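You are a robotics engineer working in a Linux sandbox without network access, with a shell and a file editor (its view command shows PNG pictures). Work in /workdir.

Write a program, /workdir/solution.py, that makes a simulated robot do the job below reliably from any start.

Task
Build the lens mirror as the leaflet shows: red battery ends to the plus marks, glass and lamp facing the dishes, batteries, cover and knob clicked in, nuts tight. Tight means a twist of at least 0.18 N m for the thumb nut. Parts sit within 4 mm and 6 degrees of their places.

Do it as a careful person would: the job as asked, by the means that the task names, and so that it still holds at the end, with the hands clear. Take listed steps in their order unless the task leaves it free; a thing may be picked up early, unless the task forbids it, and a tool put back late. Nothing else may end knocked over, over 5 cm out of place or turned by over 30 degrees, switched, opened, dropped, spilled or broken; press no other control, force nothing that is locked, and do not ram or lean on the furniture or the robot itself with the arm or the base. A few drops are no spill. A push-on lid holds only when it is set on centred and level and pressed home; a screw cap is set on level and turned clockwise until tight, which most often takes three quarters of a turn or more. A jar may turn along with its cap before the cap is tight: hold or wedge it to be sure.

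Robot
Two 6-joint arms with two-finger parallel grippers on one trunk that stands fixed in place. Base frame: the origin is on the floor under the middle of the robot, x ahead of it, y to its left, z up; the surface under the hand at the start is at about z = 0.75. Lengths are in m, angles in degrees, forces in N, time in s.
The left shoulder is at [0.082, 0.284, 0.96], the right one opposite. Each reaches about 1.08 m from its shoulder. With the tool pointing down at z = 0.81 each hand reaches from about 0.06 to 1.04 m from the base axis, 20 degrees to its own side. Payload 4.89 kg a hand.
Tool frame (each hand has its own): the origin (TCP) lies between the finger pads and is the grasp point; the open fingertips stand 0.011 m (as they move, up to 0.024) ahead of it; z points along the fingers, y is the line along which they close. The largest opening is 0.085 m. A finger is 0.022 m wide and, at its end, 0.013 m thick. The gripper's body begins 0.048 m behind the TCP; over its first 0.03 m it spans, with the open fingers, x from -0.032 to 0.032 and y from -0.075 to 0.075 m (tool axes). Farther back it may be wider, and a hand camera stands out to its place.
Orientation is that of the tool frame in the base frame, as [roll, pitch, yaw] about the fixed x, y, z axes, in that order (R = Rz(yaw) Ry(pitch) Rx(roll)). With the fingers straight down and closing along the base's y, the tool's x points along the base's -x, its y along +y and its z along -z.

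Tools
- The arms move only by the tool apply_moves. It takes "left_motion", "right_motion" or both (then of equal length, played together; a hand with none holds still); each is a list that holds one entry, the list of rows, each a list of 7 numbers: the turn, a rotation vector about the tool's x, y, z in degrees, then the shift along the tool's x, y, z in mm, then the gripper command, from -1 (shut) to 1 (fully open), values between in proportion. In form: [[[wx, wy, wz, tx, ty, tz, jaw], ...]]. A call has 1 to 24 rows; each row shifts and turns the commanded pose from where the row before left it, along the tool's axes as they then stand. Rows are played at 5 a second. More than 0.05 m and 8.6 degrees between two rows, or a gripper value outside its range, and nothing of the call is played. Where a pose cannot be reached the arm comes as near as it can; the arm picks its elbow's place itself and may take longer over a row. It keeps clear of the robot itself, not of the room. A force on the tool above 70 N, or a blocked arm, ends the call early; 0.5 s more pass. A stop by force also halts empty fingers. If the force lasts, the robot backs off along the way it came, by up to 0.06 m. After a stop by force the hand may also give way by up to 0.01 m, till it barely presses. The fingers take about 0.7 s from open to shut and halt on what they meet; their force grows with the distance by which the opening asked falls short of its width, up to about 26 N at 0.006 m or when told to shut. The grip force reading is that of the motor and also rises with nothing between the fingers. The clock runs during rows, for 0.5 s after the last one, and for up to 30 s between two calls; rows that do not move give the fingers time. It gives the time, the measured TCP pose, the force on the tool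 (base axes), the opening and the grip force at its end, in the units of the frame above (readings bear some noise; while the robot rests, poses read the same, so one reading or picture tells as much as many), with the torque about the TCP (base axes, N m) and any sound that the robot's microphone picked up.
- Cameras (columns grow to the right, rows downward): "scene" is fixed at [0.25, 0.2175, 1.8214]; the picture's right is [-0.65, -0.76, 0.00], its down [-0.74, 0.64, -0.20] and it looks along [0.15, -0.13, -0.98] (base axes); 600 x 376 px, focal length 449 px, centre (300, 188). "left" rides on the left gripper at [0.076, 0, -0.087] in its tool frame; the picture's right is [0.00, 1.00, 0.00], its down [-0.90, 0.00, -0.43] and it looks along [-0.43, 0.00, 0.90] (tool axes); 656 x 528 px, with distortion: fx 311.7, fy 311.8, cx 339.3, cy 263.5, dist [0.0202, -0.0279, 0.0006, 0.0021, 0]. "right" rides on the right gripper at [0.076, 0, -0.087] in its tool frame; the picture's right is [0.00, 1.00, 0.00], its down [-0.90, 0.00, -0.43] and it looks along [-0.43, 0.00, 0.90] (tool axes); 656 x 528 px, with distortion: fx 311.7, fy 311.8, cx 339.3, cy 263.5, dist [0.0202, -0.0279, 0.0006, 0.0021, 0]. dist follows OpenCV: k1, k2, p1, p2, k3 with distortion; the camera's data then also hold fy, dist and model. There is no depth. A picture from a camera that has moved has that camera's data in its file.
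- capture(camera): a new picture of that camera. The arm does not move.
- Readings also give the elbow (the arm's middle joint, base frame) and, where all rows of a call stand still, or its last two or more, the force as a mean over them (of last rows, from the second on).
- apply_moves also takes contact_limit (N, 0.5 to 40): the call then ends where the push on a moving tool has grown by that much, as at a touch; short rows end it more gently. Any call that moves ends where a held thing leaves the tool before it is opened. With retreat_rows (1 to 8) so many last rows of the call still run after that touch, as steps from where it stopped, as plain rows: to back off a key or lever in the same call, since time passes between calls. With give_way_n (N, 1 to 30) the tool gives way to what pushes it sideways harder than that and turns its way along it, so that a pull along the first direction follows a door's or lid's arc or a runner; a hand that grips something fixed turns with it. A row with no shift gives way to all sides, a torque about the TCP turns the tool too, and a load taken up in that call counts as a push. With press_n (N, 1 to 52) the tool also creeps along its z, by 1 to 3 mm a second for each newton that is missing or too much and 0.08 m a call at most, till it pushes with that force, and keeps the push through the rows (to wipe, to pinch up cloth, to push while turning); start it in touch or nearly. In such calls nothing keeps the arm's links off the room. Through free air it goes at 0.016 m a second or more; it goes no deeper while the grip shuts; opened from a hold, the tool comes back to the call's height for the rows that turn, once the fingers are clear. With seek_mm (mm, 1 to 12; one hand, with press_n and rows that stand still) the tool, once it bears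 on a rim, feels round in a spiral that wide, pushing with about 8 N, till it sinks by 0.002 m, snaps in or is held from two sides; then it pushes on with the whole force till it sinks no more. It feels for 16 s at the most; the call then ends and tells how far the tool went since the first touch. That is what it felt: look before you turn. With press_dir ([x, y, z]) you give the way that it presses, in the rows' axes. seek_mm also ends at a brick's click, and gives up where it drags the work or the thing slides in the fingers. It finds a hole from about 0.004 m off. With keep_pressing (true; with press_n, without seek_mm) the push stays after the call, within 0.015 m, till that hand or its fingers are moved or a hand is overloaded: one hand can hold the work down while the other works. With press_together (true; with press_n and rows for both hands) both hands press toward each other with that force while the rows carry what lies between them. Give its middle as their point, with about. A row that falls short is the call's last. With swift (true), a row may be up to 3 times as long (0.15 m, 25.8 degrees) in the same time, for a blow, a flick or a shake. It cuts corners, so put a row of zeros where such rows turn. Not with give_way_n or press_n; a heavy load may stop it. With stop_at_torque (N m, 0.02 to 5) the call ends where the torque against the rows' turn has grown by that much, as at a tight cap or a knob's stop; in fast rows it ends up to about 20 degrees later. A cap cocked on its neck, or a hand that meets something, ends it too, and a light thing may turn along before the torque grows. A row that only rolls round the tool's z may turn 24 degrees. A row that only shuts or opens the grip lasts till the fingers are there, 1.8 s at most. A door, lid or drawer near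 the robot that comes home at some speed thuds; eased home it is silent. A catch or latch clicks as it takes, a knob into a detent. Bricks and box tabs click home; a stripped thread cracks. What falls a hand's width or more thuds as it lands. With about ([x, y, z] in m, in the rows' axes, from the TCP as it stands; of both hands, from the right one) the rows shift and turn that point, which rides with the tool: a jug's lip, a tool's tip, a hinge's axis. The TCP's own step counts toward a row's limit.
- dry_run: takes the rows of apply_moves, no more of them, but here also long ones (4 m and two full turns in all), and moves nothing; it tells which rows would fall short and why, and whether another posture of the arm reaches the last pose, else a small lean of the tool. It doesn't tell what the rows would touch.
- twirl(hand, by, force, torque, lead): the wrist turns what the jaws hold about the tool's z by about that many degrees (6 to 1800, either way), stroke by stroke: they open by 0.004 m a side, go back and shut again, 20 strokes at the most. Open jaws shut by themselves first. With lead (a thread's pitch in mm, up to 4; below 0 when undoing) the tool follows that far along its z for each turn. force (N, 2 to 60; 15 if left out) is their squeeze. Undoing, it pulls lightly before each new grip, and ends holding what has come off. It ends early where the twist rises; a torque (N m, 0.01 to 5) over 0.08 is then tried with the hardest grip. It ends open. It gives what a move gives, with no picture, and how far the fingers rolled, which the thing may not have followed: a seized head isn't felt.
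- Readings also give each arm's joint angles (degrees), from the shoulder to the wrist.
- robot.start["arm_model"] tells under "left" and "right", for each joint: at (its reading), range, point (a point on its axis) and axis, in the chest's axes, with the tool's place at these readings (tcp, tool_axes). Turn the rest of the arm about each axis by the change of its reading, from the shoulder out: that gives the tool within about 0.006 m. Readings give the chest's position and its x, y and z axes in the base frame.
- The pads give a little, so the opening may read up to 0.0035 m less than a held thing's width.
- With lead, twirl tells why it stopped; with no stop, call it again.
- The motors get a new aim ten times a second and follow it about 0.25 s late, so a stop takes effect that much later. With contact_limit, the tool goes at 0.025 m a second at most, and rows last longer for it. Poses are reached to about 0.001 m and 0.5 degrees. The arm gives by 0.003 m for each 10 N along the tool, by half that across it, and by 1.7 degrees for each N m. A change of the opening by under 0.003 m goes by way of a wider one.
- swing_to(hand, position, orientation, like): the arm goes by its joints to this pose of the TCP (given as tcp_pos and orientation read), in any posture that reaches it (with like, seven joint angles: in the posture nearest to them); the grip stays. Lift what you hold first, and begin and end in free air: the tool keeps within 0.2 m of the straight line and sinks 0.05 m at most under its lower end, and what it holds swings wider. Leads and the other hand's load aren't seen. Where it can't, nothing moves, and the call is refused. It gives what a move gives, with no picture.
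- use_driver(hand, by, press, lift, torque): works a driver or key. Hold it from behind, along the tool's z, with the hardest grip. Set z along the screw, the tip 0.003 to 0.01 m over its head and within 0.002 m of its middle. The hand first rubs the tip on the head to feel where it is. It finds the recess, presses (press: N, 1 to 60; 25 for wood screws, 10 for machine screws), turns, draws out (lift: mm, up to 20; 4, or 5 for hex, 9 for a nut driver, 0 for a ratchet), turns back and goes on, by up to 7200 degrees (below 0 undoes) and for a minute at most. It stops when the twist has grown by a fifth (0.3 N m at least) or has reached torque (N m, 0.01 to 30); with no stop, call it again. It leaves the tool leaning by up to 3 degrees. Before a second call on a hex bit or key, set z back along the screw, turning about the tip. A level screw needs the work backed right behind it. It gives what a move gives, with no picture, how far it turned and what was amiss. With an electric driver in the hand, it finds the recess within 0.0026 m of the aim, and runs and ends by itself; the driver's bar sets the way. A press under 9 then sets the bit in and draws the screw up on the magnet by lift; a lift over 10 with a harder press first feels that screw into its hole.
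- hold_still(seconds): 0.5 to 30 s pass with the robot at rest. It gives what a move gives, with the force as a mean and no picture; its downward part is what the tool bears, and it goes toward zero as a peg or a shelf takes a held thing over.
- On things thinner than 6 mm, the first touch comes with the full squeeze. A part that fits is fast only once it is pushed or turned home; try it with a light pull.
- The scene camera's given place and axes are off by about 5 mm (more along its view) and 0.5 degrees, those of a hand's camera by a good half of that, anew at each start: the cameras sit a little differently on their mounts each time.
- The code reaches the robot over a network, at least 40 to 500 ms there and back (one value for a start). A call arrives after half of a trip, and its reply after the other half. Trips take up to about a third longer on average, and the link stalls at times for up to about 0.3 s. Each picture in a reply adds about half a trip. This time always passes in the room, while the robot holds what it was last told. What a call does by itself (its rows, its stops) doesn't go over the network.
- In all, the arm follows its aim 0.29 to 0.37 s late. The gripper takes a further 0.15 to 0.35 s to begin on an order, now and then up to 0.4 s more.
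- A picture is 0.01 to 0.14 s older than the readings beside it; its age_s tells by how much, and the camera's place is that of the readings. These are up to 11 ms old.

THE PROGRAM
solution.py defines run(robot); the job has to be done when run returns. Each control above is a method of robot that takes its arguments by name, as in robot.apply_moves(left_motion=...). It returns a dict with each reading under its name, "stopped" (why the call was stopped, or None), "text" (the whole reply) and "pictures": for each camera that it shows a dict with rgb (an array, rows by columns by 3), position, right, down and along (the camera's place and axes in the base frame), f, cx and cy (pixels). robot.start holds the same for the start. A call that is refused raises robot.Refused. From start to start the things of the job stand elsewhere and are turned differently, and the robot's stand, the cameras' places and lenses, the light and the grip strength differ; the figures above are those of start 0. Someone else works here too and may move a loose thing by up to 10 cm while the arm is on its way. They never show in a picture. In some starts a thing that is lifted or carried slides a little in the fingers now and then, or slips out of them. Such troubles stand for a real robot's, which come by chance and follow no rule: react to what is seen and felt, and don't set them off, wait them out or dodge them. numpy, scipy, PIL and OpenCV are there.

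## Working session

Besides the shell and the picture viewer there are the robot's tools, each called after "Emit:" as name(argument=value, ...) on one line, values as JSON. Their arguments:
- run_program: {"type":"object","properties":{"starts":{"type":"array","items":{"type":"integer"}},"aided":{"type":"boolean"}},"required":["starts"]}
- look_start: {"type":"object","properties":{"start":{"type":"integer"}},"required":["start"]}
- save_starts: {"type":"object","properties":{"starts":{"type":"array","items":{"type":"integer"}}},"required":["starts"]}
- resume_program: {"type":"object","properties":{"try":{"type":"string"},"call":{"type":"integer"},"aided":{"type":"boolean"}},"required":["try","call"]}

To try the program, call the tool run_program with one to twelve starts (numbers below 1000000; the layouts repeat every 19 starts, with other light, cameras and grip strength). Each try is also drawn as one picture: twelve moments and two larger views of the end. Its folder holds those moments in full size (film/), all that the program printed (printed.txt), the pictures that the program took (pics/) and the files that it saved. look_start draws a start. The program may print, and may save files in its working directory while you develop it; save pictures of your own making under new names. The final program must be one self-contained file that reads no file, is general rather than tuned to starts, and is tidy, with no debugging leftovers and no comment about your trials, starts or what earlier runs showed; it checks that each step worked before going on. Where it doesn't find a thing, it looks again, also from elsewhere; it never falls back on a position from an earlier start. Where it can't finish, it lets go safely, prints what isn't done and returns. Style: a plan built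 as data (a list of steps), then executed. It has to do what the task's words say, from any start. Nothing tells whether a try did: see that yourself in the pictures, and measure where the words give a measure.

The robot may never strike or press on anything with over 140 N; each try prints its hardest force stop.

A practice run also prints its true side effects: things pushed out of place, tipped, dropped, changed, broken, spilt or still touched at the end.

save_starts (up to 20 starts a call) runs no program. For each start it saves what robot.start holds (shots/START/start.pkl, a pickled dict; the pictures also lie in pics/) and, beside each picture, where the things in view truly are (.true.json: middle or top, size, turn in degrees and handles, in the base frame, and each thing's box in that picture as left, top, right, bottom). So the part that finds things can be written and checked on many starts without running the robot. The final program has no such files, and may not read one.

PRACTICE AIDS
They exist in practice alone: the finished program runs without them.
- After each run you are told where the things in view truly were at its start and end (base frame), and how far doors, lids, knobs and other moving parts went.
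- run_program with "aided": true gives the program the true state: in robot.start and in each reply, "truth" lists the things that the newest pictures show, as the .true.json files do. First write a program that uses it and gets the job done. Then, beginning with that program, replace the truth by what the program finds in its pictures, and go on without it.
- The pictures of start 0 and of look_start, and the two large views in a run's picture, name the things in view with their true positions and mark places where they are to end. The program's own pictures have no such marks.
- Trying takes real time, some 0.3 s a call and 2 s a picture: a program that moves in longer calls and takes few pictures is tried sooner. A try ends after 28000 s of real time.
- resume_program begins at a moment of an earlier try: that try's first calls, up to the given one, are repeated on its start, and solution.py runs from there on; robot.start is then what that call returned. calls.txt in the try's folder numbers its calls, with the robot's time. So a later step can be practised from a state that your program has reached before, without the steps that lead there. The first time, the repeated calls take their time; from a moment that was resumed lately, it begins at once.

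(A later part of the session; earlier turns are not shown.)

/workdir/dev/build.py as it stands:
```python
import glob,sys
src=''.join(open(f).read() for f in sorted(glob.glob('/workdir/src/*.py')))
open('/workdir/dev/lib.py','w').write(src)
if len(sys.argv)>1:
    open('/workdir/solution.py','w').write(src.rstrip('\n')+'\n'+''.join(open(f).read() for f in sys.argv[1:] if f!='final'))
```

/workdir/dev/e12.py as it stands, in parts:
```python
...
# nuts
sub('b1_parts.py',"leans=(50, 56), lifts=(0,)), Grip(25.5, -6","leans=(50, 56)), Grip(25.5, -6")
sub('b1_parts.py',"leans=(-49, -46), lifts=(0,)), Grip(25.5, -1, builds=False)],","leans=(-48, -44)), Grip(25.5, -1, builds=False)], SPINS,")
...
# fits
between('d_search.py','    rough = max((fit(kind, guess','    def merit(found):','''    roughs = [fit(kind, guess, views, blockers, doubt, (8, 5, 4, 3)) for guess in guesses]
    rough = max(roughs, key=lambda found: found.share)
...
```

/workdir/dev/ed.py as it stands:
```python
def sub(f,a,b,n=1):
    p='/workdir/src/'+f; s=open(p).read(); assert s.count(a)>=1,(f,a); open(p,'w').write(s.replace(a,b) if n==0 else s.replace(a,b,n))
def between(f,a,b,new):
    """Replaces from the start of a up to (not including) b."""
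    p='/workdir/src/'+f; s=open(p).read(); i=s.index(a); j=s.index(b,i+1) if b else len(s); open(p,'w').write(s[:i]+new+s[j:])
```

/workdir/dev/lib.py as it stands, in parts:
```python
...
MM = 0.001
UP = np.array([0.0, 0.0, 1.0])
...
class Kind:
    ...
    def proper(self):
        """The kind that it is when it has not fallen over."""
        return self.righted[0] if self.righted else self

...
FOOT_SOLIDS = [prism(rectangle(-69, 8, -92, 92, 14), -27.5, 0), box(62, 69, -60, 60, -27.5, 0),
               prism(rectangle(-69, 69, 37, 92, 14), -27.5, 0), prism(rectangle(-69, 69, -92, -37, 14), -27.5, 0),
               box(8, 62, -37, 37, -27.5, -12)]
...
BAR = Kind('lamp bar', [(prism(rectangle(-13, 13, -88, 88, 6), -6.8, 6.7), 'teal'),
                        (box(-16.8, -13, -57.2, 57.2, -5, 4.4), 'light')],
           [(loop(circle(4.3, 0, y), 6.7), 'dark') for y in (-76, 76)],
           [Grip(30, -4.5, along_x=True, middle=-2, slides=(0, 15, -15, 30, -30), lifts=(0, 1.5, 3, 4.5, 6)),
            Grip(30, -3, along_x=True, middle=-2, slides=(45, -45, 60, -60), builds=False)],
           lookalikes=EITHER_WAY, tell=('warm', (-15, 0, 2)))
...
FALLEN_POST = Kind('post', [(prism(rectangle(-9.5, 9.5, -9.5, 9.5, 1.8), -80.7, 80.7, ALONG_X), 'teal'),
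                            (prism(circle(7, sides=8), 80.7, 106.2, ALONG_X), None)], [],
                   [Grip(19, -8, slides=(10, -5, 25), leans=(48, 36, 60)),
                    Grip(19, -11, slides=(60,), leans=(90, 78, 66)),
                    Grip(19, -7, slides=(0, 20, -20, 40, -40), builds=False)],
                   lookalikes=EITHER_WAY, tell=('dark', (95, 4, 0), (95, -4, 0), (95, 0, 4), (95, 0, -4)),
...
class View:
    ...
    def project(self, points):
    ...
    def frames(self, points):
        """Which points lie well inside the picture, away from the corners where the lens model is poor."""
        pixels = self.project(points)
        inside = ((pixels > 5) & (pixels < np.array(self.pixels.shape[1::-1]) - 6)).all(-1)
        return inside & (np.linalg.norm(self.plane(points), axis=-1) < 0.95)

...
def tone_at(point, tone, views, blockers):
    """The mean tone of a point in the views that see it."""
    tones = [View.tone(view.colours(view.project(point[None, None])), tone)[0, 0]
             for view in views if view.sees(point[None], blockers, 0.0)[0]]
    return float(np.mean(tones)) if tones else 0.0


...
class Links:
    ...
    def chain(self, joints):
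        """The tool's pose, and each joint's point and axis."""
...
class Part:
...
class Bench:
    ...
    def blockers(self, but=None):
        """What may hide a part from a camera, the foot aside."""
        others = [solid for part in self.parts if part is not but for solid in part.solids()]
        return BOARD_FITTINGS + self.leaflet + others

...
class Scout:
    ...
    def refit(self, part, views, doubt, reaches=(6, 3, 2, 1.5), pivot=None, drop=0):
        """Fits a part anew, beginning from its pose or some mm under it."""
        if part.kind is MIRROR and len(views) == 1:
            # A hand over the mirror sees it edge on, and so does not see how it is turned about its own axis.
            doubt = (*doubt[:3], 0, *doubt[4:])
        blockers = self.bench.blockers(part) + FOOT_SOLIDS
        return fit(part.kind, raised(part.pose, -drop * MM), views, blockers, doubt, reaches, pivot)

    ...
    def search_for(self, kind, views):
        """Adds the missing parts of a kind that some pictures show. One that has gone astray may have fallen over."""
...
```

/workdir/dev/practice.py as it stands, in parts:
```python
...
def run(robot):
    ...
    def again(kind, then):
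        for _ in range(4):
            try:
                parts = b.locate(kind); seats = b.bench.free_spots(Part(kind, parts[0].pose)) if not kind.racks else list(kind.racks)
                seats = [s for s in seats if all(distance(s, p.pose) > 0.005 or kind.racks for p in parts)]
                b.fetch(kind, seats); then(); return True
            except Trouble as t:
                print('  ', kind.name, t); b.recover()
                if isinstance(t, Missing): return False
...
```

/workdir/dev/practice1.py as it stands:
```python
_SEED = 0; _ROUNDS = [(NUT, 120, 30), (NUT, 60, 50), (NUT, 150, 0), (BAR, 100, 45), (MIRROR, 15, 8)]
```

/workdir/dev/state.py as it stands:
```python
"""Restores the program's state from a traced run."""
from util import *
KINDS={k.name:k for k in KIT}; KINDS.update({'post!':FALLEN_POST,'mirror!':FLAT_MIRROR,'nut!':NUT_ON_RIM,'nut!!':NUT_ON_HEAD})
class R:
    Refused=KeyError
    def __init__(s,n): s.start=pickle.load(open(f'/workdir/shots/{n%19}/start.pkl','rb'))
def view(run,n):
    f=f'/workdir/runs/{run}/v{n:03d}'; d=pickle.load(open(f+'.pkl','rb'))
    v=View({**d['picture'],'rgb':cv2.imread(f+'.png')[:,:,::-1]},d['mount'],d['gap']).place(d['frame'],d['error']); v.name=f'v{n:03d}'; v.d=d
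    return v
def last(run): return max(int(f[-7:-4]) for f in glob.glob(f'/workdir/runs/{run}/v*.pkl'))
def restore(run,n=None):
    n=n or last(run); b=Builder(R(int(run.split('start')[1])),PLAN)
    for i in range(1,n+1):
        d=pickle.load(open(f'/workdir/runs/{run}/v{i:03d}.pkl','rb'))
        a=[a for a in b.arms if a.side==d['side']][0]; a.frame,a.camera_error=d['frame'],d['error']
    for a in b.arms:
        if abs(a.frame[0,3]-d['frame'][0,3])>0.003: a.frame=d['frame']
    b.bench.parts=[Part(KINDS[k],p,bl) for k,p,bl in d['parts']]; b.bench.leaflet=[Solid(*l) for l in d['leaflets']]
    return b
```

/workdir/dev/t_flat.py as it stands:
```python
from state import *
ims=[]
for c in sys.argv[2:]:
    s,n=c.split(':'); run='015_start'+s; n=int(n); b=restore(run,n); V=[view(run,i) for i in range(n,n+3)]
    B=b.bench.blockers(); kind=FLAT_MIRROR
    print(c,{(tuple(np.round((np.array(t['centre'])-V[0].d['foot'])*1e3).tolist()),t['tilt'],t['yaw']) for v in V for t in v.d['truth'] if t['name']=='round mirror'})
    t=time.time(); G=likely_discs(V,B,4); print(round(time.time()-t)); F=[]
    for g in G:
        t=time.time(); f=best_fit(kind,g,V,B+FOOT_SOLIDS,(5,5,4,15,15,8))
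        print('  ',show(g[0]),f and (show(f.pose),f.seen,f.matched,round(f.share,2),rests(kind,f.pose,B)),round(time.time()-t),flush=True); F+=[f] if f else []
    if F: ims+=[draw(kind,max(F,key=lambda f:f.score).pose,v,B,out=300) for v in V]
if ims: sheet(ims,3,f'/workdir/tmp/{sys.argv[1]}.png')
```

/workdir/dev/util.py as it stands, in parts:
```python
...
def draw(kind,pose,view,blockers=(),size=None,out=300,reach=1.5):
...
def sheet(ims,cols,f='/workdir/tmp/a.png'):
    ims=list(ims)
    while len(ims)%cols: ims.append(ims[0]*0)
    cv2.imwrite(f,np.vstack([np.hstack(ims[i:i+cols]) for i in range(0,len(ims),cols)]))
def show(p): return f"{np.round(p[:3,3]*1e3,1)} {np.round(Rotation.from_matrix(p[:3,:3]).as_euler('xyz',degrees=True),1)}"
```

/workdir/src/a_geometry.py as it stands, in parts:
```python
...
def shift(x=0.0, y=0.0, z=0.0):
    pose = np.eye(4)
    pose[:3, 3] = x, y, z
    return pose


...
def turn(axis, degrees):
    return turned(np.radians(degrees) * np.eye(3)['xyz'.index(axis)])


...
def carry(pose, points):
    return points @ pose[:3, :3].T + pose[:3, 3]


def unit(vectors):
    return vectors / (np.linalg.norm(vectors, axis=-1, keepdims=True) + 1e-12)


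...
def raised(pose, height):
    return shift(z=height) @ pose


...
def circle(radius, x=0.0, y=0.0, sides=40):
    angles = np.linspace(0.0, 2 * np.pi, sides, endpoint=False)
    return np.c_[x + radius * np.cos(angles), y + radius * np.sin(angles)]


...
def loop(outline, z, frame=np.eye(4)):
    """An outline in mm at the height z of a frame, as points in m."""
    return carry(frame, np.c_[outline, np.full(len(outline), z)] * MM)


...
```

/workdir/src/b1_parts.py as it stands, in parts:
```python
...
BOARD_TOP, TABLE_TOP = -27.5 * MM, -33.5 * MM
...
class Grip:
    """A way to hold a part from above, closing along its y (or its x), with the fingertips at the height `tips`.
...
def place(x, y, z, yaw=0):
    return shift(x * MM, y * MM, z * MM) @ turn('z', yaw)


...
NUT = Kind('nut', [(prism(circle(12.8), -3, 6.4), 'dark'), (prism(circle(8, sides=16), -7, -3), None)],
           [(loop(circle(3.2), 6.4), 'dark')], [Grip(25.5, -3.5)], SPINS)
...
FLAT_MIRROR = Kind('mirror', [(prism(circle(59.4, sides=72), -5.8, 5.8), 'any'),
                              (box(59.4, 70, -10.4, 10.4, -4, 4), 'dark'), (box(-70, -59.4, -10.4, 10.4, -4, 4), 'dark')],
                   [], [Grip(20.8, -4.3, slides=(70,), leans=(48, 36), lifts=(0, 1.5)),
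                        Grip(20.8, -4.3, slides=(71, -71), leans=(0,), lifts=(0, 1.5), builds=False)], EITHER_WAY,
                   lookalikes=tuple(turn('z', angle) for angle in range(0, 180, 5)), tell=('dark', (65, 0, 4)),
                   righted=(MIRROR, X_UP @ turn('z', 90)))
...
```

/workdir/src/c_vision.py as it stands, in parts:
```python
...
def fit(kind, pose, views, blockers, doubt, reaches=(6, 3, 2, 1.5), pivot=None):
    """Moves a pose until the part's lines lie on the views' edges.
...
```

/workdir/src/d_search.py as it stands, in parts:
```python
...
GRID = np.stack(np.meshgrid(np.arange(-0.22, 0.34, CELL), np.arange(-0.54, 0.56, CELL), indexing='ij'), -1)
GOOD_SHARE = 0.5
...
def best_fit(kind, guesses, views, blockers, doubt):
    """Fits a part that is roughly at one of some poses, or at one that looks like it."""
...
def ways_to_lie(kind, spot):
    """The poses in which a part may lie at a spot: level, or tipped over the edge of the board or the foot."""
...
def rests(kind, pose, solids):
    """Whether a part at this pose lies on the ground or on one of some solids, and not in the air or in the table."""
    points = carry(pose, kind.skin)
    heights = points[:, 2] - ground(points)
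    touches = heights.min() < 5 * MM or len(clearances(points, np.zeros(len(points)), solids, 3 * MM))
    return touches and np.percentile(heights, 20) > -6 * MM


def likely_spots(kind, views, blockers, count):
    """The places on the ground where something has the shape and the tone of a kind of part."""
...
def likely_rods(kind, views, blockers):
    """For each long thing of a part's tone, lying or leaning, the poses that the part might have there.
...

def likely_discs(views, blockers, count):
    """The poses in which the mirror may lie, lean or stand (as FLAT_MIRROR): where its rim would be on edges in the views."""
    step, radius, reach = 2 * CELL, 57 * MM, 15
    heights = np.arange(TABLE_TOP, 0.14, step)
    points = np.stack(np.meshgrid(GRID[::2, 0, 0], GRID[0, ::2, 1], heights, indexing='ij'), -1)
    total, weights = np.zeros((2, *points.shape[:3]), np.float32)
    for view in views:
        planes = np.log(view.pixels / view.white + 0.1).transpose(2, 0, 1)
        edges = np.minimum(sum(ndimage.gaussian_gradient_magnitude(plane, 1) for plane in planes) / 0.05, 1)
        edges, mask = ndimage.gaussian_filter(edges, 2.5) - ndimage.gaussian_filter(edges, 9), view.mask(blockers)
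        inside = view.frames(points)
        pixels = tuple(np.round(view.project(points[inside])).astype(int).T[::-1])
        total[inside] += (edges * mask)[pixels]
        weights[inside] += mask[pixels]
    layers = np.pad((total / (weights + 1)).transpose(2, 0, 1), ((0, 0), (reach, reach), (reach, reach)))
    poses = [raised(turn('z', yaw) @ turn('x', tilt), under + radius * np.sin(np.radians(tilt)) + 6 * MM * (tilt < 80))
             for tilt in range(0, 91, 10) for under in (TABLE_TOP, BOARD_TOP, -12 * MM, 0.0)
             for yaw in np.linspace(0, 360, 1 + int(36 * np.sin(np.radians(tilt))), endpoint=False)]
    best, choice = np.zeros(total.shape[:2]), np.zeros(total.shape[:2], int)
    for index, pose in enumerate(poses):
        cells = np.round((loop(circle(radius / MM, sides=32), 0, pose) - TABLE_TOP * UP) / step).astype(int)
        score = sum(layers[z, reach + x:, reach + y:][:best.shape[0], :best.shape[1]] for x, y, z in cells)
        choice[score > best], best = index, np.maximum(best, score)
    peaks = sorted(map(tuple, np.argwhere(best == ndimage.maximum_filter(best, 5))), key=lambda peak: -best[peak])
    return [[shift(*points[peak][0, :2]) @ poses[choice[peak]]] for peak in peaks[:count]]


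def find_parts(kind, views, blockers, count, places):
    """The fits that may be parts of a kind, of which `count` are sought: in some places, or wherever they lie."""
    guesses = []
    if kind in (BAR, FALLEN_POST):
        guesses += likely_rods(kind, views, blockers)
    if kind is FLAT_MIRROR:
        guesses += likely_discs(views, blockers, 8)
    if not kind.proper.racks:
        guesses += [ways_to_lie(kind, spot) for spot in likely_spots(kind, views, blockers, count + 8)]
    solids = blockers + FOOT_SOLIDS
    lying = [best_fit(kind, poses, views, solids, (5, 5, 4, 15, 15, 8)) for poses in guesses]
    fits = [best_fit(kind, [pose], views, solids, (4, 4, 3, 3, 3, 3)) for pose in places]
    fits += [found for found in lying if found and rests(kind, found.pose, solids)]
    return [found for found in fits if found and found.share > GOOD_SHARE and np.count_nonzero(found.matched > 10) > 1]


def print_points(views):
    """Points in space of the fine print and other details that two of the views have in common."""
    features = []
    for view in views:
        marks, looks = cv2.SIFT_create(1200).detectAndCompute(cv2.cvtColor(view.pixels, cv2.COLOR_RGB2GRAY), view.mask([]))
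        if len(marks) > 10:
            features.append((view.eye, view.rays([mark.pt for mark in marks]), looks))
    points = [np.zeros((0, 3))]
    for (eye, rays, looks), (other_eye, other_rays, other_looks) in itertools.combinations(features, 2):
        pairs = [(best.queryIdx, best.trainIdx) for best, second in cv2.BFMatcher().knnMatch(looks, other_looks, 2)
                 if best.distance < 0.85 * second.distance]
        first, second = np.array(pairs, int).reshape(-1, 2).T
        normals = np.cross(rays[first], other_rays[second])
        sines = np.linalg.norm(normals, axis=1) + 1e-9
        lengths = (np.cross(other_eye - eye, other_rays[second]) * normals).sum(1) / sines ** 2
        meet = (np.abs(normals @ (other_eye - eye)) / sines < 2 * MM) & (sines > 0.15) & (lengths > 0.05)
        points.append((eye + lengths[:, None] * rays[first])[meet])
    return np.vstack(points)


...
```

```bash
cd /workdir/dev; cat > e13.py <<'E'
from ed import *
between('d_search.py','def likely_discs(','def find_parts(','''def edge_layers(views, blockers, step, top):
    """For each cell of the space over the table (by z, x and y): how the edges run on which the views show it.

    That is a matrix M, flattened, such that t M t is 1 for a direction t along the edges and -1 for one across them.
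    """
    low, high = np.r_[TABLE_TOP, GRID[0, 0]], np.r_[top, GRID[-1, -1]]
    points = np.stack(np.meshgrid(*map(np.arange, low, high, [step] * 3), indexing='ij'), -1)[..., [1, 2, 0]]
    total, weights = np.zeros((*points.shape[:3], 9), np.float32), np.ones((*points.shape[:3], 1), np.float32)
    for view in views:
        picture, mask = cv2.GaussianBlur(np.log(view.pixels / view.white + 0.1), (0, 0), 1), view.mask(blockers)
        doubled = ((np.gradient(picture, axis=1) + 1j * np.gradient(picture, axis=0)) ** 2).sum(-1)
        doubled = ndimage.gaussian_filter(mask * doubled / (np.abs(doubled) + 4e-4), 2.5)
        inside = view.frames(points)
        pixels = tuple(np.round(view.project(points[inside])).astype(int).T[::-1])
        axes = view.pose[:3, 0] - 1j * view.pose[:3, 1]
        total[inside] -= np.outer(doubled[pixels], np.outer(axes, axes)).real
        weights[inside] += mask[pixels][:, None]
    return total / weights


def likely_discs(views, blockers, count):
    """The poses, as FLAT_MIRROR, in which the mirror may lie, lean or stand: its rim would then run along edges."""
    step, radius, reach = 5 * MM, 57, 12
    layers = np.pad(edge_layers(views, blockers, step, 0.14), ((0, 0), (reach, reach), (reach, reach), (0, 0)))
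    poses = [place(0, 0, under + radius * np.sin(np.radians(tilt)) + 6 * (tilt < 80), yaw) @ turn('x', tilt)
             for tilt in range(0, 91, 10) for under in (-33, -27, -12, 0)
             for yaw in np.linspace(0, 360, 1 + int(36 * np.sin(np.radians(tilt))), endpoint=False)]
    rows, columns = np.array(layers.shape[1:3]) - 2 * reach
    best, choice = np.zeros((rows, columns)), np.zeros((rows, columns), int)
    for index, pose in enumerate(poses):
        rim = loop(circle(radius, sides=32), 0, pose) - TABLE_TOP * UP
        score = sum(layers[z, reach + x:reach + x + rows, reach + y:reach + y + columns] @ np.outer(way, way).ravel()
                    for (x, y, z), way in zip(np.round(rim / step).astype(int), unit(np.gradient(rim, axis=0)).astype(np.float32)))
        choice[score > best], best = index, np.maximum(best, score)
    peaks = sorted(map(tuple, np.argwhere(best == ndimage.maximum_filter(best, 5))), key=lambda peak: -best[peak])
    print(np.round([best[p] for p in peaks[:8]],1))
    return [[shift(*GRID[0, 0] + step * np.array(peak)) @ poses[choice[peak]]] for peak in peaks[:count]]


''')
sub('b1_parts.py',"""                   [], [Grip(20.8, -4.3""","""                   [(loop(circle(54, sides=72), 5.8), 'any')], [Grip(20.8, -4.3""")
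E
python e13.py; python build.py; export OMP_NUM_THREADS=1; (python t_flat.py a 12:85 2:187 9:130 > /workdir/tmp/s1.txt 2>&1 &); python t_flat.py b 4:115 6:435 10:453; sleep 5; cat /workdir/tmp/s1.txt
```

```text
4:115 {((-7.0, -220.0, 31.0), 0, -90.0)}
[7.1 6.  5.9 5.9 5.7 5.5 5.4 5.4]
12
   [ 35. -45. -21.] [0. 0. 0.] ('[ 28.4 -43.4 -22.9] [-3.4  5.3 34.7]', array([ 67, 100]), array([21, 31]), np.float64(0.31), np.False_) 2
   [-15.  -65.   13.5] [  20.     0.  -138.5] None 0
   [ -5.  -45.   15.9] [ 10.    0.  -51.4] None 0
   [-20.  -50.   -7.5] [  20.     0.  -166.2] ('[-15.4 -49.  -14.8] [-23.8  -5.5  14.8]', array([126, 194, 104]), array([17, 52, 24]), np.float64(0.22), np.False_) 3
6:435 {((1.0, 144.0, 31.0), 0, 0.0)}
[6.1 5.6 5.5 5.2 4.9 4.8 4.8 4.7]
10
   [  5. 145.  24.] [90.  0.  0.] ('[  3.8 146.1  24.5] [89.3  1.5  0.4]', array([304, 186, 133]), array([187,  84,  19]), np.float64(0.47), np.True_) 4
   [-20.   70.   34.5] [ 30.   0. -20.] None 0
   [ -5.  195.   22.4] [ 60.   0. 180.] ('[ -2.7 198.   18.1] [-59.7  -4.6  -6.1]', array([274, 272, 245]), array([ 52,  23, 117]), np.float64(0.24), np.True_) 4
   [-10.   45.   22.5] [ 30.   0. -40.] ('[-8.6 45.7 18.2] [ 33.2  -1.3 -40.2]', array([293, 214, 154]), array([69, 50, 32]), np.float64(0.23), np.True_) 4
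10:453 {((-41.0, 144.0, 31.0), 0, 0.0)}
[5.7 5.7 5.3 5.1 4.8 4.6 4.6 4.4]
15
   [-90.   40.   29.1] [80. -0. 90.] ('[-87.8  36.9  27.8] [ -72.6  -40.3 -102.3]', array([132, 121,  78]), array([53, 10, 17]), np.float64(0.24), np.True_) 4
   [-35. 145.  24.] [90.  0.  0.] ('[-36.9 145.8  24.4] [-89.5   1.  179.4]', array([175, 308, 186]), array([ 31, 199,  73]), np.float64(0.45), np.True_) 4
   [ 30.   35.  -17.1] [10.   0.  51.4] ('[ 29.9  33.5 -22.5] [  8.9  -5.9 109.7]', array([102,  26,  15]), array([30,  0,  0]), np.float64(0.21), np.False_) 3
   [-30.   45.   22.5] [ 30.   0. -80.] None 0
12:85 {((-59.0, -221.0, -11.0), 83, 88.0)}
[14.2  7.9  7.6  7.5  6.6  6.6  6.5  6.5]
12
   [ -60.  -220.   -11.1] [10.   0.  51.4] ('[ -58.8 -221.1  -11.5] [ -10.8   -0.7 -140.8]', array([331, 302, 282]), array([226, 221, 251]), np.float64(0.76), np.True_) 4
   [  55.  -190.    23.1] [80. -0. 90.] ('[  55.7 -189.5   22.5] [78.  14.9 84.7]', array([176, 170, 148]), array([79, 66, 28]), np.float64(0.35), np.True_) 3
   [  50.  -230.    23.1] [80. -0. 90.] ('[  56.1 -231.7   14.9] [76.6 17.8 84.8]', array([171, 172, 169]), array([82, 54, 47]), np.float64(0.36), np.True_) 3
   [  50.  -205.    23.1] [80. -0. 90.] ('[  56.5 -202.3   14.9] [ 71.  -45.1 103.9]', array([186, 166, 175]), array([59, 56, 32]), np.float64(0.28), np.True_) 3
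2:187 {((-0.0, -214.0, 31.0), 0, 180.0)}
[7.  7.  6.4 6.3 6.3 6.2 6.  5.7]
7
   [   0. -220.   30.] [90.  0.  0.] ('[   0.2 -222.    32.1] [-102.3  -85.6 -167.3]', array([182, 191, 312]), array([49, 77, 93]), np.float64(0.32), np.True_) 3
   [ 30.  -45.  -17.1] [10.   0.  51.4] ('[ 26.  -37.2 -25.7] [ 2.4 -9.4 95.8]', array([125, 129,  73]), array([42, 34, 23]), np.float64(0.3), np.False_) 4
   [   5.  -360.    49.7] [50.  0.  0.] ('[   4.6 -359.3   47.6] [-48.6 -11.2 170.3]', array([274, 127, 239]), array([  4,  14, 164]), np.float64(0.28), 0) 3
   [  10.  -385.    22.7] [50.  0.  0.] ('[  12.  -394.    18.5] [-49.2  -2.7 177.6]', array([151, 144, 139]), array([72, 54,  0]), np.float64(0.29), np.True_) 3
9:130 {((-40.0, -175.0, 31.0), 0, -180.0)}
[6.  5.8 5.6 5.5 5.5 5.4 5.3 5.3]
9
   [ -30. -180.   24.] [90.  0.  0.] ('[ -32.8 -180.9   22.2] [-90.8 -17.7 176.1]', array([181, 185, 294]), array([50, 64, 55]), np.float64(0.26), np.True_) 3
   [ -30. -485.  -27.] [0. 0. 0.] ('[ -30.6 -482.1  -30.4] [-2.1 -4.9 89.9]', array([139]), array([46]), np.float64(0.33), np.True_) 1
   [   0.  -235.    22.4] [60.  0.  0.] ('[  -1.4 -242.5   11. ] [-37.  -50.2 133.7]', array([172, 219, 137]), array([74, 42, 54]), np.float64(0.32), np.True_) 3
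   [ -25.  -210.   -17.1] [10.  0.  0.] None 0
```

```bash
cd /workdir/dev; cat > e14.py <<'E'
from ed import *
between('d_search.py','def likely_discs(','def print_points(','''def likely_discs(kind, views, blockers):
    """For the places where a ring of the mirror's size runs along edges, the poses that the mirror might have there."""
    step, radius, reach = 5 * MM, 57, 12
    layers = np.pad(edge_layers(views, blockers, step, 0.14), ((0, 0), (reach, reach), (reach, reach), (0, 0)))
    rings = [place(0, 0, under + 6 + radius * np.sin(np.radians(tilt)), yaw) @ turn('x', tilt)
             for tilt in ((70, 80, 90) if kind is MIRROR else range(0, 51, 10)) for under in (-33, -28, -12, 0)
             for yaw in np.linspace(0, 360, 1 + int(36 * np.sin(np.radians(tilt))), endpoint=False)]
    rows, columns = np.array(layers.shape[1:3]) - 2 * reach
    best, choice = np.zeros((rows, columns)), np.zeros((rows, columns), int)
    for index, ring in enumerate(rings):
        rim = loop(circle(radius, sides=32), 0, ring) - TABLE_TOP * UP
        cells, ways = np.round(rim / step).astype(int) + (reach, reach, 0), unit(np.gradient(rim, axis=0))
        score = sum(layers[z, x:x + rows, y:y + columns] @ np.outer(way, way).ravel().astype(np.float32)
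                    for (x, y, z), way in zip(cells, ways))
        choice[score > best], best = index, np.maximum(best, score)
    peaks = map(tuple, np.argwhere(best == ndimage.maximum_filter(best, 5)))
    stances = [np.eye(4)]
    if kind is MIRROR:
        stances = [turn('z', roll) @ turn('x', -90) @ turn('z', 90) for roll in (0, 20, -20, 40, -40)]
    for peak in sorted(peaks, key=lambda peak: -best[peak])[:6]:
        ring = shift(*GRID[0, 0] + step * np.array(peak)) @ rings[choice[peak]]
        yield [raised(ring @ place(0, 0, back) @ stance, up * MM)
               for stance in stances for back in (0, 6, -6) for up in (0, -5)]


def likely_poses(kind, views, blockers, count):
    """For each place at which a part of a kind may be, the poses that it might have there."""
    if kind in (BAR, FALLEN_POST):
        yield from likely_rods(kind, views, blockers)
    if kind.proper is MIRROR:
        yield from likely_discs(kind, views, blockers)
    if not kind.proper.racks:
        yield from (ways_to_lie(kind, spot) for spot in likely_spots(kind, views, blockers, count + 8))


def find_parts(kind, views, blockers, count, places):
    """The fits that may be parts of a kind, of which `count` are sought: in some places, or wherever they lie."""
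    solids = blockers + FOOT_SOLIDS

    def good(found):
        return found and found.share > GOOD_SHARE and np.count_nonzero(found.matched > 10) > 1

    fits = list(filter(good, (best_fit(kind, [pose], views, solids, (4, 4, 3, 3, 3, 3)) for pose in places)))
    if kind.racks and sum(found.share > 0.65 for found in fits) >= count:
        return fits
    lying = (best_fit(kind, poses, views, solids, (5, 5, 4, 15, 15, 8))
             for poses in likely_poses(kind, views, blockers, count))
    return fits + [found for found in lying if good(found) and rests(kind, found.pose, solids)]


''')
E
python e14.py; python build.py; cat > t_flat.py <<'E'
from state import *
ims=[]
for c in sys.argv[2:]:
    s,n=c.split(':'); run='015_start'+s; n=int(n); b=restore(run,n); V=[view(run,i) for i in range(n,n+3)]
    print(c,{(tuple(np.round((np.array(t['centre'])-V[0].d['foot'])*1e3).tolist()),t['tilt'],t['yaw']) for v in V for t in v.d['truth'] if t['name']=='round mirror'})
    b.bench.parts=[p for p in b.bench.parts if p.kind.proper is not MIRROR]
    b.bench.astray[MIRROR]=Part(FLAT_MIRROR,shift(0,0,1)); old=list(b.bench.parts)
    t=time.time(); b.search_for(MIRROR,V); new=[p for p in b.bench.parts if p not in old]
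    for p in new:
        f=b.refit(p,V,[0]*6,(1.5,)); print('   ',bool(p.kind.righted),show(p.pose),f.seen,f.matched,round(time.time()-t),flush=True)
        ims+=[draw(p.kind,p.pose,v,b.bench.blockers(p),out=300) for v in V]
if ims: sheet(ims,3,f'/workdir/tmp/{sys.argv[1]}.png')
E
export OMP_NUM_THREADS=1; (python t_flat.py a 12:85 2:187 9:130 > /workdir/tmp/s1.txt 2>&1 &); python t_flat.py b 4:115 6:435 10:453; sleep 5; cat /workdir/tmp/s1.txt; python -c "
import cv2,numpy as np
a=[cv2.imread('/workdir/tmp/%s.png'%n) for n in 'ab']; h=max(x.shape[0] for x in a)
cv2.imwrite('/workdir/tmp/c.png',np.hstack([np.pad(x,((0,h-x.shape[0]),(0,0),(0,0))) for x in a]))"
```

```text
4:115 {((-7.0, -220.0, 31.0), 0, -90.0)}
    False [  -6.8 -219.6   31.8] [ 0.3 -0.1  0. ] [165 325 165] [129 231 142] 77
6:435 {((1.0, 144.0, 31.0), 0, 0.0)}
    False [  0.7 144.6  31.2] [ 0.9 -0.7 90.4] [193 137 310] [113  68 209] 63
10:453 {((-41.0, 144.0, 31.0), 0, 0.0)}
    False [-40.9 143.5  31.2] [ 0.4  0.4 89.6] [188 178 313] [148 107 181] 85
12:85 {((-59.0, -221.0, -11.0), 83, 88.0)}
    True [ -58.8 -221.1  -11.4] [ -10.8   -0.7 -140.8] [302 331 282] [219 231 250] 85
2:187 {((-0.0, -214.0, 31.0), 0, 180.0)}
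    False [   0.4 -213.5   31.2] [ -0.    0.1 -90. ] [166 186 166] [148 115 148] 88
```

View /workdir/tmp/c.png

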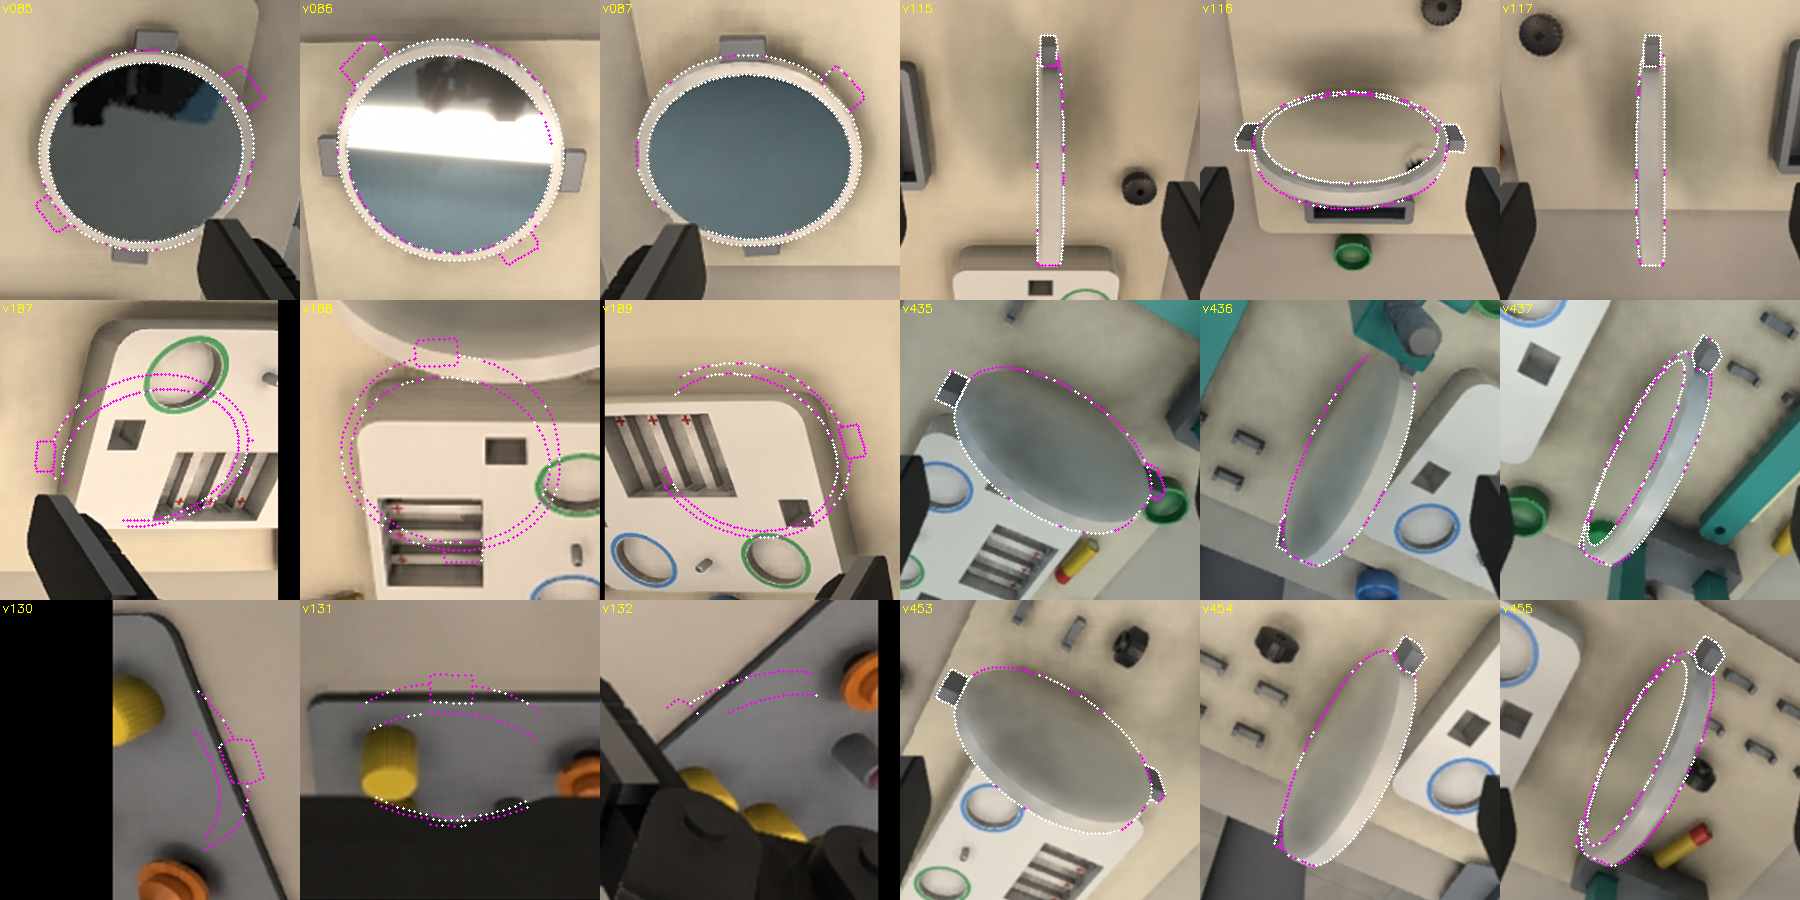

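```bash
cd /workdir/dev; cat /workdir/tmp/s1.txt | tail -2; cat > t_x.py <<'E'
from state import *
run='015_start12'; n=85; b=restore(run,n); V=[view(run,i) for i in range(n,n+3)]; B=b.bench.blockers()+FOOT_SOLIDS
print([(p.kind.name,show(p.pose)) for p in b.bench.parts if p.kind.proper in (NUT,MIRROR)])
P=place(-58.8,-221.1,-11.4,-140.8)@turn('y',-0.7)@turn('x',-10.8)
for a in range(0,180,10):
    f=fit(FLAT_MIRROR,P@turn('z',a),V,B,(5,5,4,15,15,8),(4,2.5,1.5)); print(a,round(f.share,2),[round(tone_at(carry(f.pose,np.array(p)*MM),'dark',V,B),2) for p in ((65,0,4),(-65,0,4))],show(f.pose))
E
python t_x.py
```

```text
9:130 {((-40.0, -175.0, 31.0), 0, -180.0)}
    False [ -40.1 -174.8   32.4] [ -0.1  -0.3 -89.9] [166 326 314] [114 244 198] 69
[('nut', '[-125.2  108.4  -23.7] [  2.7 -37.6   0. ]'), ('nut', '[ -79.  -199.7  -20.6] [ 0.1 -0.7 -0.3]')]
0 0.76 [0.49, 0.04] [ -58.8 -221.1  -11.4] [ -10.8   -0.7 -140.9]
10 0.75 [0.28, 0.13] [ -58.8 -221.1  -11.5] [ -10.8    1.2 -130.6]
20 0.74 [0.17, 0.15] [ -58.8 -221.1  -11.5] [ -10.3    3.2 -120.1]
30 0.74 [0.2, 0.23] [ -58.8 -221.1  -11.5] [  -9.7    4.7 -111.2]
40 0.77 [0.39, 0.42] [ -58.8 -221.1  -11.4] [  -8.7    6.3 -101.1]
50 0.85 [0.4, 0.27] [ -58.8 -221.1  -11.4] [ -7.7   7.4 -92.2]
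60 0.76 [0.41, 0.32] [ -58.8 -221.2  -11.5] [ -5.9   8.9 -80.9]
70 0.74 [0.16, 0.11] [ -58.8 -221.1  -11.5] [ -4.5   9.8 -72. ]
80 0.75 [0.04, 0.06] [ -58.8 -221.1  -11.4] [ -2.6  10.4 -61.5]
90 0.74 [0.01, 0.18] [ -58.8 -221.1  -11.5] [ -0.5  10.8 -50. ]
100 0.75 [0.01, 0.33] [ -58.8 -221.1  -11.4] [  1.3  10.7 -39.8]
110 0.75 [0.04, 0.3] [ -58.8 -221.1  -11.4] [  2.9  10.4 -31.2]
120 0.74 [0.07, 0.38] [ -58.8 -221.1  -11.5] [  5.    9.6 -19.4]
130 0.73 [0.08, 0.34] [ -58.8 -221.1  -11.5] [ 6.7  8.5 -8.8]
140 0.71 [0.1, 0.36] [ -58.8 -221.2  -11.5] [8.  7.3 0.6]
150 0.72 [0.05, 0.4] [ -58.8 -221.1  -11.4] [ 9.1  5.9 10.5]
160 0.74 [0.02, 0.47] [ -58.8 -221.1  -11.5] [10.1  3.9 21.9]
170 0.74 [0.04, 0.39] [ -58.8 -221.2  -11.5] [10.5  2.4 30.3]
```

```bash
cd /workdir/dev; cat > e15.py <<'E'
from ed import *
sub('b1_parts.py',""" tell=('dark', (65, 0, 4)),""","")
between('d_search.py','def find_parts(','def print_points(','''def find_parts(kind, views, blockers, count, places):
    """The fits that may be parts of a kind, of which `count` are sought: in some places, or wherever they lie."""
    solids, fits = blockers + FOOT_SOLIDS, []
    in_places = (best_fit(kind, [pose], views, solids, (4, 4, 3, 3, 3, 3)) for pose in places)
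    anywhere = (best_fit(kind, poses, views, solids, (5, 5, 4, 15, 15, 8))
                for poses in likely_poses(kind, views, blockers, count))
    for found in itertools.chain(in_places, (found for found in anywhere if found and rests(kind, found.pose, solids))):
        if found and found.share > GOOD_SHARE and np.count_nonzero(found.matched > 10) > 1:
            fits.append(found)
        if kind.proper is MIRROR and any(found.share > 0.62 for found in fits):
            break
    return fits


''')
E
python e15.py; python build.py; export OMP_NUM_THREADS=1; (python t_flat.py a 12:85 2:187 > /workdir/tmp/s1.txt 2>&1 &); python t_stock.py 2 3; sleep 5; cat /workdir/tmp/s1.txt
sed -i 's/for _ in range(4):/for _ in range(2):/' practice.py
echo "_SEED = 0; _ROUNDS = [(NUT, 120, 30), (MIRROR, 12, 20)]" > practice1.py; python build.py trace.py practice.py practice1.py
```

```text
2 13 13 58 []
3 13 13 48 []
12:85 {((-59.0, -221.0, -11.0), 83, 88.0)}
    True [ -58.8 -221.1  -11.4] [ 7.7 -7.3 87.7] [303 327 300] [251 261 276] 57
```

Emit:
run_program(starts=[2,6,10,12], aided=true)

```text
start 2: the program ran to its end; ended at 803 s after 368 calls; force stops 0; side effects: none; picture: runs/016_start2/film.png
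truly, at the start (base frame, m): grooved post middle [0.518, 0.284, 0.853], turned -90.0 degrees; lens dish middle [0.31, 0.057, 0.764], turned -140.0 degrees; grooved post middle [0.518, 0.214, 0.853], turned -90.0 degrees; lens dish middle [0.411, -0.147, 0.764], turned -43.0 degrees; round mirror middle [0.518, -0.183, 0.819], turned -90.0 degrees; lamp bar middle [0.616, -0.023, 0.76], turned 51.0 degrees; battery middle [0.399, 0.282, 0.763], turned -156.0 degrees; battery middle [0.533, 0.133, 0.763], turned -65.0 degrees; battery middle [0.307, 0.319, 0.763], turned -180.0 degrees; thumb nut middle [0.489, 0.323, 0.763], turned 94.0 degrees; thumb nut middle [0.322, -0.074, 0.763], turned -74.0 degrees; battery cover middle [0.581, 0.27, 0.762], turned -103.0 degrees; dimmer knob middle [0.321, -0.17, 0.763], turned -23.0 degrees; mirror foot middle [0.423, 0.029, 0.775], turned -90.0 degrees; mirror board middle [0.433, 0.029, 0.766], turned -90.0 degrees; mirror leaflet middle [0.813, 0.12, 0.883], turned -89.0 degrees
truly, at the end (base frame, m): grooved post middle [0.518, 0.284, 0.853], turned -90.0 degrees; lens dish middle [0.31, 0.057, 0.764], turned -140.0 degrees; grooved post middle [0.518, 0.214, 0.853], turned -90.0 degrees; lens dish middle [0.411, -0.147, 0.764], turned -43.0 degrees; round mirror middle [0.382, 0.222, 0.774], turned -3.0 degrees; lamp bar middle [0.616, -0.023, 0.76], turned 51.0 degrees; battery middle [0.401, 0.284, 0.763], turned -156.0 degrees; battery middle [0.533, 0.133, 0.763], turned -65.0 degrees; battery middle [0.307, 0.319, 0.763], turned -180.0 degrees; thumb nut middle [0.489, 0.323, 0.763], turned 94.0 degrees; thumb nut middle [0.403, -0.21, 0.763], turned 62.0 degrees; battery cover middle [0.581, 0.27,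 0.762], turned -103.0 degrees; dimmer knob middle [0.321, -0.17, 0.763], turned -23.0 degrees; bottle brush middle [0.428, -0.495, 0.812], turned -90.0 degrees; short peg middle [0.468, -0.54, 0.78], turned -90.0 degrees; long peg middle [0.543, -0.555, 0.795], turned -90.0 degrees
truly, parts that move: brown mailer right inner wall turns from 90 (shut) to 0 (open) degrees: -0 at the start, -0 to -0 on the way, -0 at the end
   nut the left hand did not reach its aim
nut recovered
   mirror the mirror sits awkwardly in the fingers
  the mirror sits awkwardly in the fingers
   mirror the mirror sits awkwardly in the fingers
  the mirror sits awkwardly in the fingers
mirror LOST

start 6: the program ran to its end; ended at 465 s after 223 calls; force stops 0; side effects: none; picture: runs/016_start6/film.png
truly, at the start (base frame, m): grooved post middle [0.568, 0.184, 0.853], turned -90.0 degrees; lens dish middle [0.341, -0.042, 0.761], turned 93.0 degrees; grooved post middle [0.568, 0.114, 0.853], turned -90.0 degrees; lens dish middle [0.591, 0.035, 0.764], turned -144.0 degrees; round mirror middle [0.568, -0.283, 0.819], turned -90.0 degrees; lamp bar middle [0.456, -0.425, 0.757], turned 176.0 degrees; battery middle [0.501, 0.224, 0.763], turned 97.0 degrees; battery middle [0.502, 0.29, 0.757], turned 1.0 degrees; battery middle [0.568, -0.06, 0.763], turned 175.0 degrees; thumb nut middle [0.438, 0.232, 0.763], turned -124.0 degrees; thumb nut middle [0.635, 0.162, 0.757], turned -124.0 degrees; battery cover middle [0.622, -0.157, 0.763], turned -97.0 degrees; dimmer knob middle [0.601, -0.238, 0.763], turned 5.0 degrees; mirror leaflet middle [0.84, -0.061, 0.883], turned -99.0 degrees; wipes box middle [0.513, 0.43, 0.758], turned -95.0 degrees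; mirror foot middle [0.473, -0.071, 0.775], turned -90.0 degrees
truly, at the end (base frame, m): grooved post middle [0.568, 0.184, 0.853], turned -90.0 degrees; lens dish middle [0.34, -0.042, 0.761], turned 93.0 degrees; grooved post middle [0.568, 0.114, 0.853], turned -90.0 degrees; lens dish middle [0.591, 0.035, 0.764], turned -144.0 degrees; round mirror middle [0.433, -0.292, 0.762], turned -179.0 degrees; lamp bar middle [0.456, -0.425, 0.757], turned 176.0 degrees; battery middle [0.501, 0.221, 0.763], turned 97.0 degrees; battery middle [0.502, 0.29, 0.757], turned 1.0 degrees; battery middle [0.567, -0.06, 0.763], turned 175.0 degrees; thumb nut middle [0.446, -0.374, 0.763], turned -4.0 degrees; thumb nut middle [0.635, 0.162, 0.757], turned -124.0 degrees; battery cover middle [0.622, -0.157, 0.763], turned -97.0 degrees; dimmer knob middle [0.601, -0.238, 0.763], turned 5.0 degrees; bottle brush middle [0.478, -0.595, 0.812], turned -90.0 degrees; washed cap middle [0.411, -0.535, 0.767], turned -90.0 degrees; washed cap middle [0.411, -0.595, 0.767], turned -90.0 degrees
truly, parts that move: brown mailer right inner wall turns from 90 (shut) to 0 (open) degrees: -0 at the start, -0 to -0 on the way, -0 at the end; brown mailer right wall top turns from 90 (shut) to 0 (open) degrees: -0 at the start, -0 to -0 on the way, -0 at the end; brown mailer right outer wall turns from 90 (shut) to 0 (open) degrees: -0 at the start, -0 to -0 on the way, -0 at the end
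nut recovered
   mirror the mirror is not to be made out in the fingers
  the mirror is not to be made out in the fingers
   mirror the mirror is not to be made out in the fingers
  the mirror is not to be made out in the fingers
mirror LOST

start 10: the program ran to its end; ended at 1297 s after 432 calls; force stops 0; side effects: none; picture: runs/016_start10/film.png
truly, at the start (base frame, m): grooved post middle [0.618, 0.234, 0.853], turned -90.0 degrees; lens dish middle [0.676, -0.143, 0.761], turned 130.0 degrees; grooved post middle [0.618, 0.164, 0.853], turned -90.0 degrees; lens dish middle [0.396, -0.259, 0.762], turned 37.0 degrees; round mirror middle [0.618, -0.233, 0.819], turned -90.0 degrees; lamp bar middle [0.488, -0.238, 0.763], turned 103.0 degrees; battery middle [0.391, 0.244, 0.757], turned -178.0 degrees; battery middle [0.569, 0.21, 0.763], turned 71.0 degrees; battery middle [0.709, 0.047, 0.757], turned 34.0 degrees; thumb nut middle [0.372, 0.072, 0.757], turned 180.0 degrees; thumb nut middle [0.38, 0.16, 0.757], turned -107.0 degrees; battery cover middle [0.394, -0.087, 0.763], turned -76.0 degrees; dimmer knob middle [0.382, -0.395, 0.757], turned -164.0 degrees; wipes box middle [0.563, 0.48, 0.758], turned -95.0 degrees; long peg middle [0.643, -0.485, 0.795], turned -90.0 degrees; mirror leaflet middle [0.863, -0.095, 0.883], turned -87.0 degrees
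truly, at the end (base frame, m): grooved post middle [0.618, 0.234, 0.853], turned -90.0 degrees; lens dish middle [0.676, -0.143, 0.761], turned 130.0 degrees; grooved post middle [0.618, 0.164, 0.853], turned -90.0 degrees; lens dish middle [0.396, -0.259, 0.762], turned 37.0 degrees; round mirror middle [0.654, -0.236, 0.773], turned 137.0 degrees; lamp bar middle [0.488, -0.238, 0.763], turned 103.0 degrees; battery middle [0.391, 0.244, 0.757], turned -178.0 degrees; battery middle [0.569, 0.209, 0.763], turned 71.0 degrees; battery middle [0.709, 0.047, 0.757], turned 34.0 degrees; thumb nut middle [0.503, 0.14, 0.763], turned -31.0 degrees; battery cover middle [0.394, -0.087, 0.763], turned -76.0 degrees; dimmer knob middle [0.382, -0.395, 0.757], turned -164.0 degrees; bottle brush middle [0.528, -0.545, 0.812], turned -90.0 degrees; washed cap middle [0.461, -0.545, 0.767], turned -90.0 degrees; washed cap middle [0.461, -0.605, 0.767], turned -90.0 degrees; washed cap middle [0.461, -0.485, 0.767], turned -90.0 degrees
truly, parts that move: brown mailer right inner wall turns from 90 (shut) to 0 (open) degrees: -0 at the start, -0 to -0 on the way, -0 at the end; brown mailer right wall top turns from 90 (shut) to 0 (open) degrees: -0 at the start, -0 to -0 on the way, -0 at the end
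nut recovered
   mirror the mirror is not to be made out in the fingers
  the mirror sits awkwardly in the fingers
   mirror the fingers had no room at the mirror
mirror LOST

start 12: the program ran to its end; ended at 601 s after 281 calls; force stops 0; side effects: none; picture: runs/016_start12/film.png
truly, at the start (base frame, m): grooved post middle [0.668, 0.134, 0.853], turned -90.0 degrees; lens dish middle [0.733, -0.238, 0.758], turned 13.0 degrees; grooved post middle [0.668, 0.064, 0.853], turned -90.0 degrees; lens dish middle [0.471, -0.157, 0.764], turned -179.0 degrees; round mirror middle [0.668, -0.333, 0.819], turned -90.0 degrees; lamp bar middle [0.538, -0.392, 0.763], turned 171.0 degrees; battery middle [0.582, 0.21, 0.76], turned 170.0 degrees; battery middle [0.538, 0.208, 0.76], turned -27.0 degrees; battery middle [0.644, 0.199, 0.757], turned -98.0 degrees; thumb nut middle [0.448, -0.013, 0.76], turned 165.0 degrees; thumb nut middle [0.419, 0.183, 0.757], turned -23.0 degrees; battery cover middle [0.755, 0.016, 0.76], turned -9.0 degrees; dimmer knob middle [0.414, -0.152, 0.757], turned 122.0 degrees; wipes box middle [0.613, 0.38, 0.758], turned -95.0 degrees; lens box middle [0.508, 0.385, 0.759], turned -86.0 degrees; mirror foot middle [0.573, -0.121, 0.775], turned -90.0 degrees
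truly, at the end (base frame, m): grooved post middle [0.668, 0.134, 0.853], turned -90.0 degrees; lens dish middle [0.733, -0.238, 0.758], turned 13.0 degrees; grooved post middle [0.668, 0.064, 0.853], turned -90.0 degrees; lens dish middle [0.471, -0.157, 0.764], turned -179.0 degrees; round mirror middle [0.605, -0.331, 0.778], turned -61.0 degrees; lamp bar middle [0.538, -0.392, 0.763], turned 171.0 degrees; battery middle [0.582, 0.21, 0.76], turned 170.0 degrees; battery middle [0.538, 0.208, 0.76], turned -27.0 degrees; battery middle [0.644, 0.199, 0.757], turned -98.0 degrees; thumb nut middle [0.448, -0.013, 0.76], turned 164.0 degrees; thumb nut middle [0.554, -0.301, 0.763], turned -4.0 degrees; battery cover middle [0.755, 0.016, 0.76], turned -9.0 degrees; dimmer knob middle [0.414, -0.152, 0.757], turned 122.0 degrees; mirror foot middle [0.573, -0.121, 0.775], turned -90.0 degrees; mirror board middle [0.583, -0.121, 0.766], turned -90.0 degrees; mirror leaflet middle [0.917, -0.137, 0.883], turned -91.0 degrees
truly, parts that move: brown mailer right front ear turns from 90 (shut) to 0 (open) degrees: -0 at the start, -0 to -0 on the way, -0 at the end; brown mailer right outer wall turns from 90 (shut) to 0 (open) degrees: -0 at the start, -0 to -0 on the way, -0 at the end; brown mailer right wall top turns from 90 (shut) to 0 (open) degrees: -0 at the start, -0 to -0 on the way, -0 at the end; brown mailer right inner wall turns from 90 (shut) to 0 (open) degrees: -0 at the start, -0 to -0 on the way, -0 at the end
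   nut the nut did not come up with the fingers
nut recovered
   mirror the right hand was stopped on its way (stopped in row 16 (right hand): the held thing left the tool; the commanded pose is now the measured one)
   mirror the right hand did not reach its aim
mirror LOST
the right hand did not reach its aim
```

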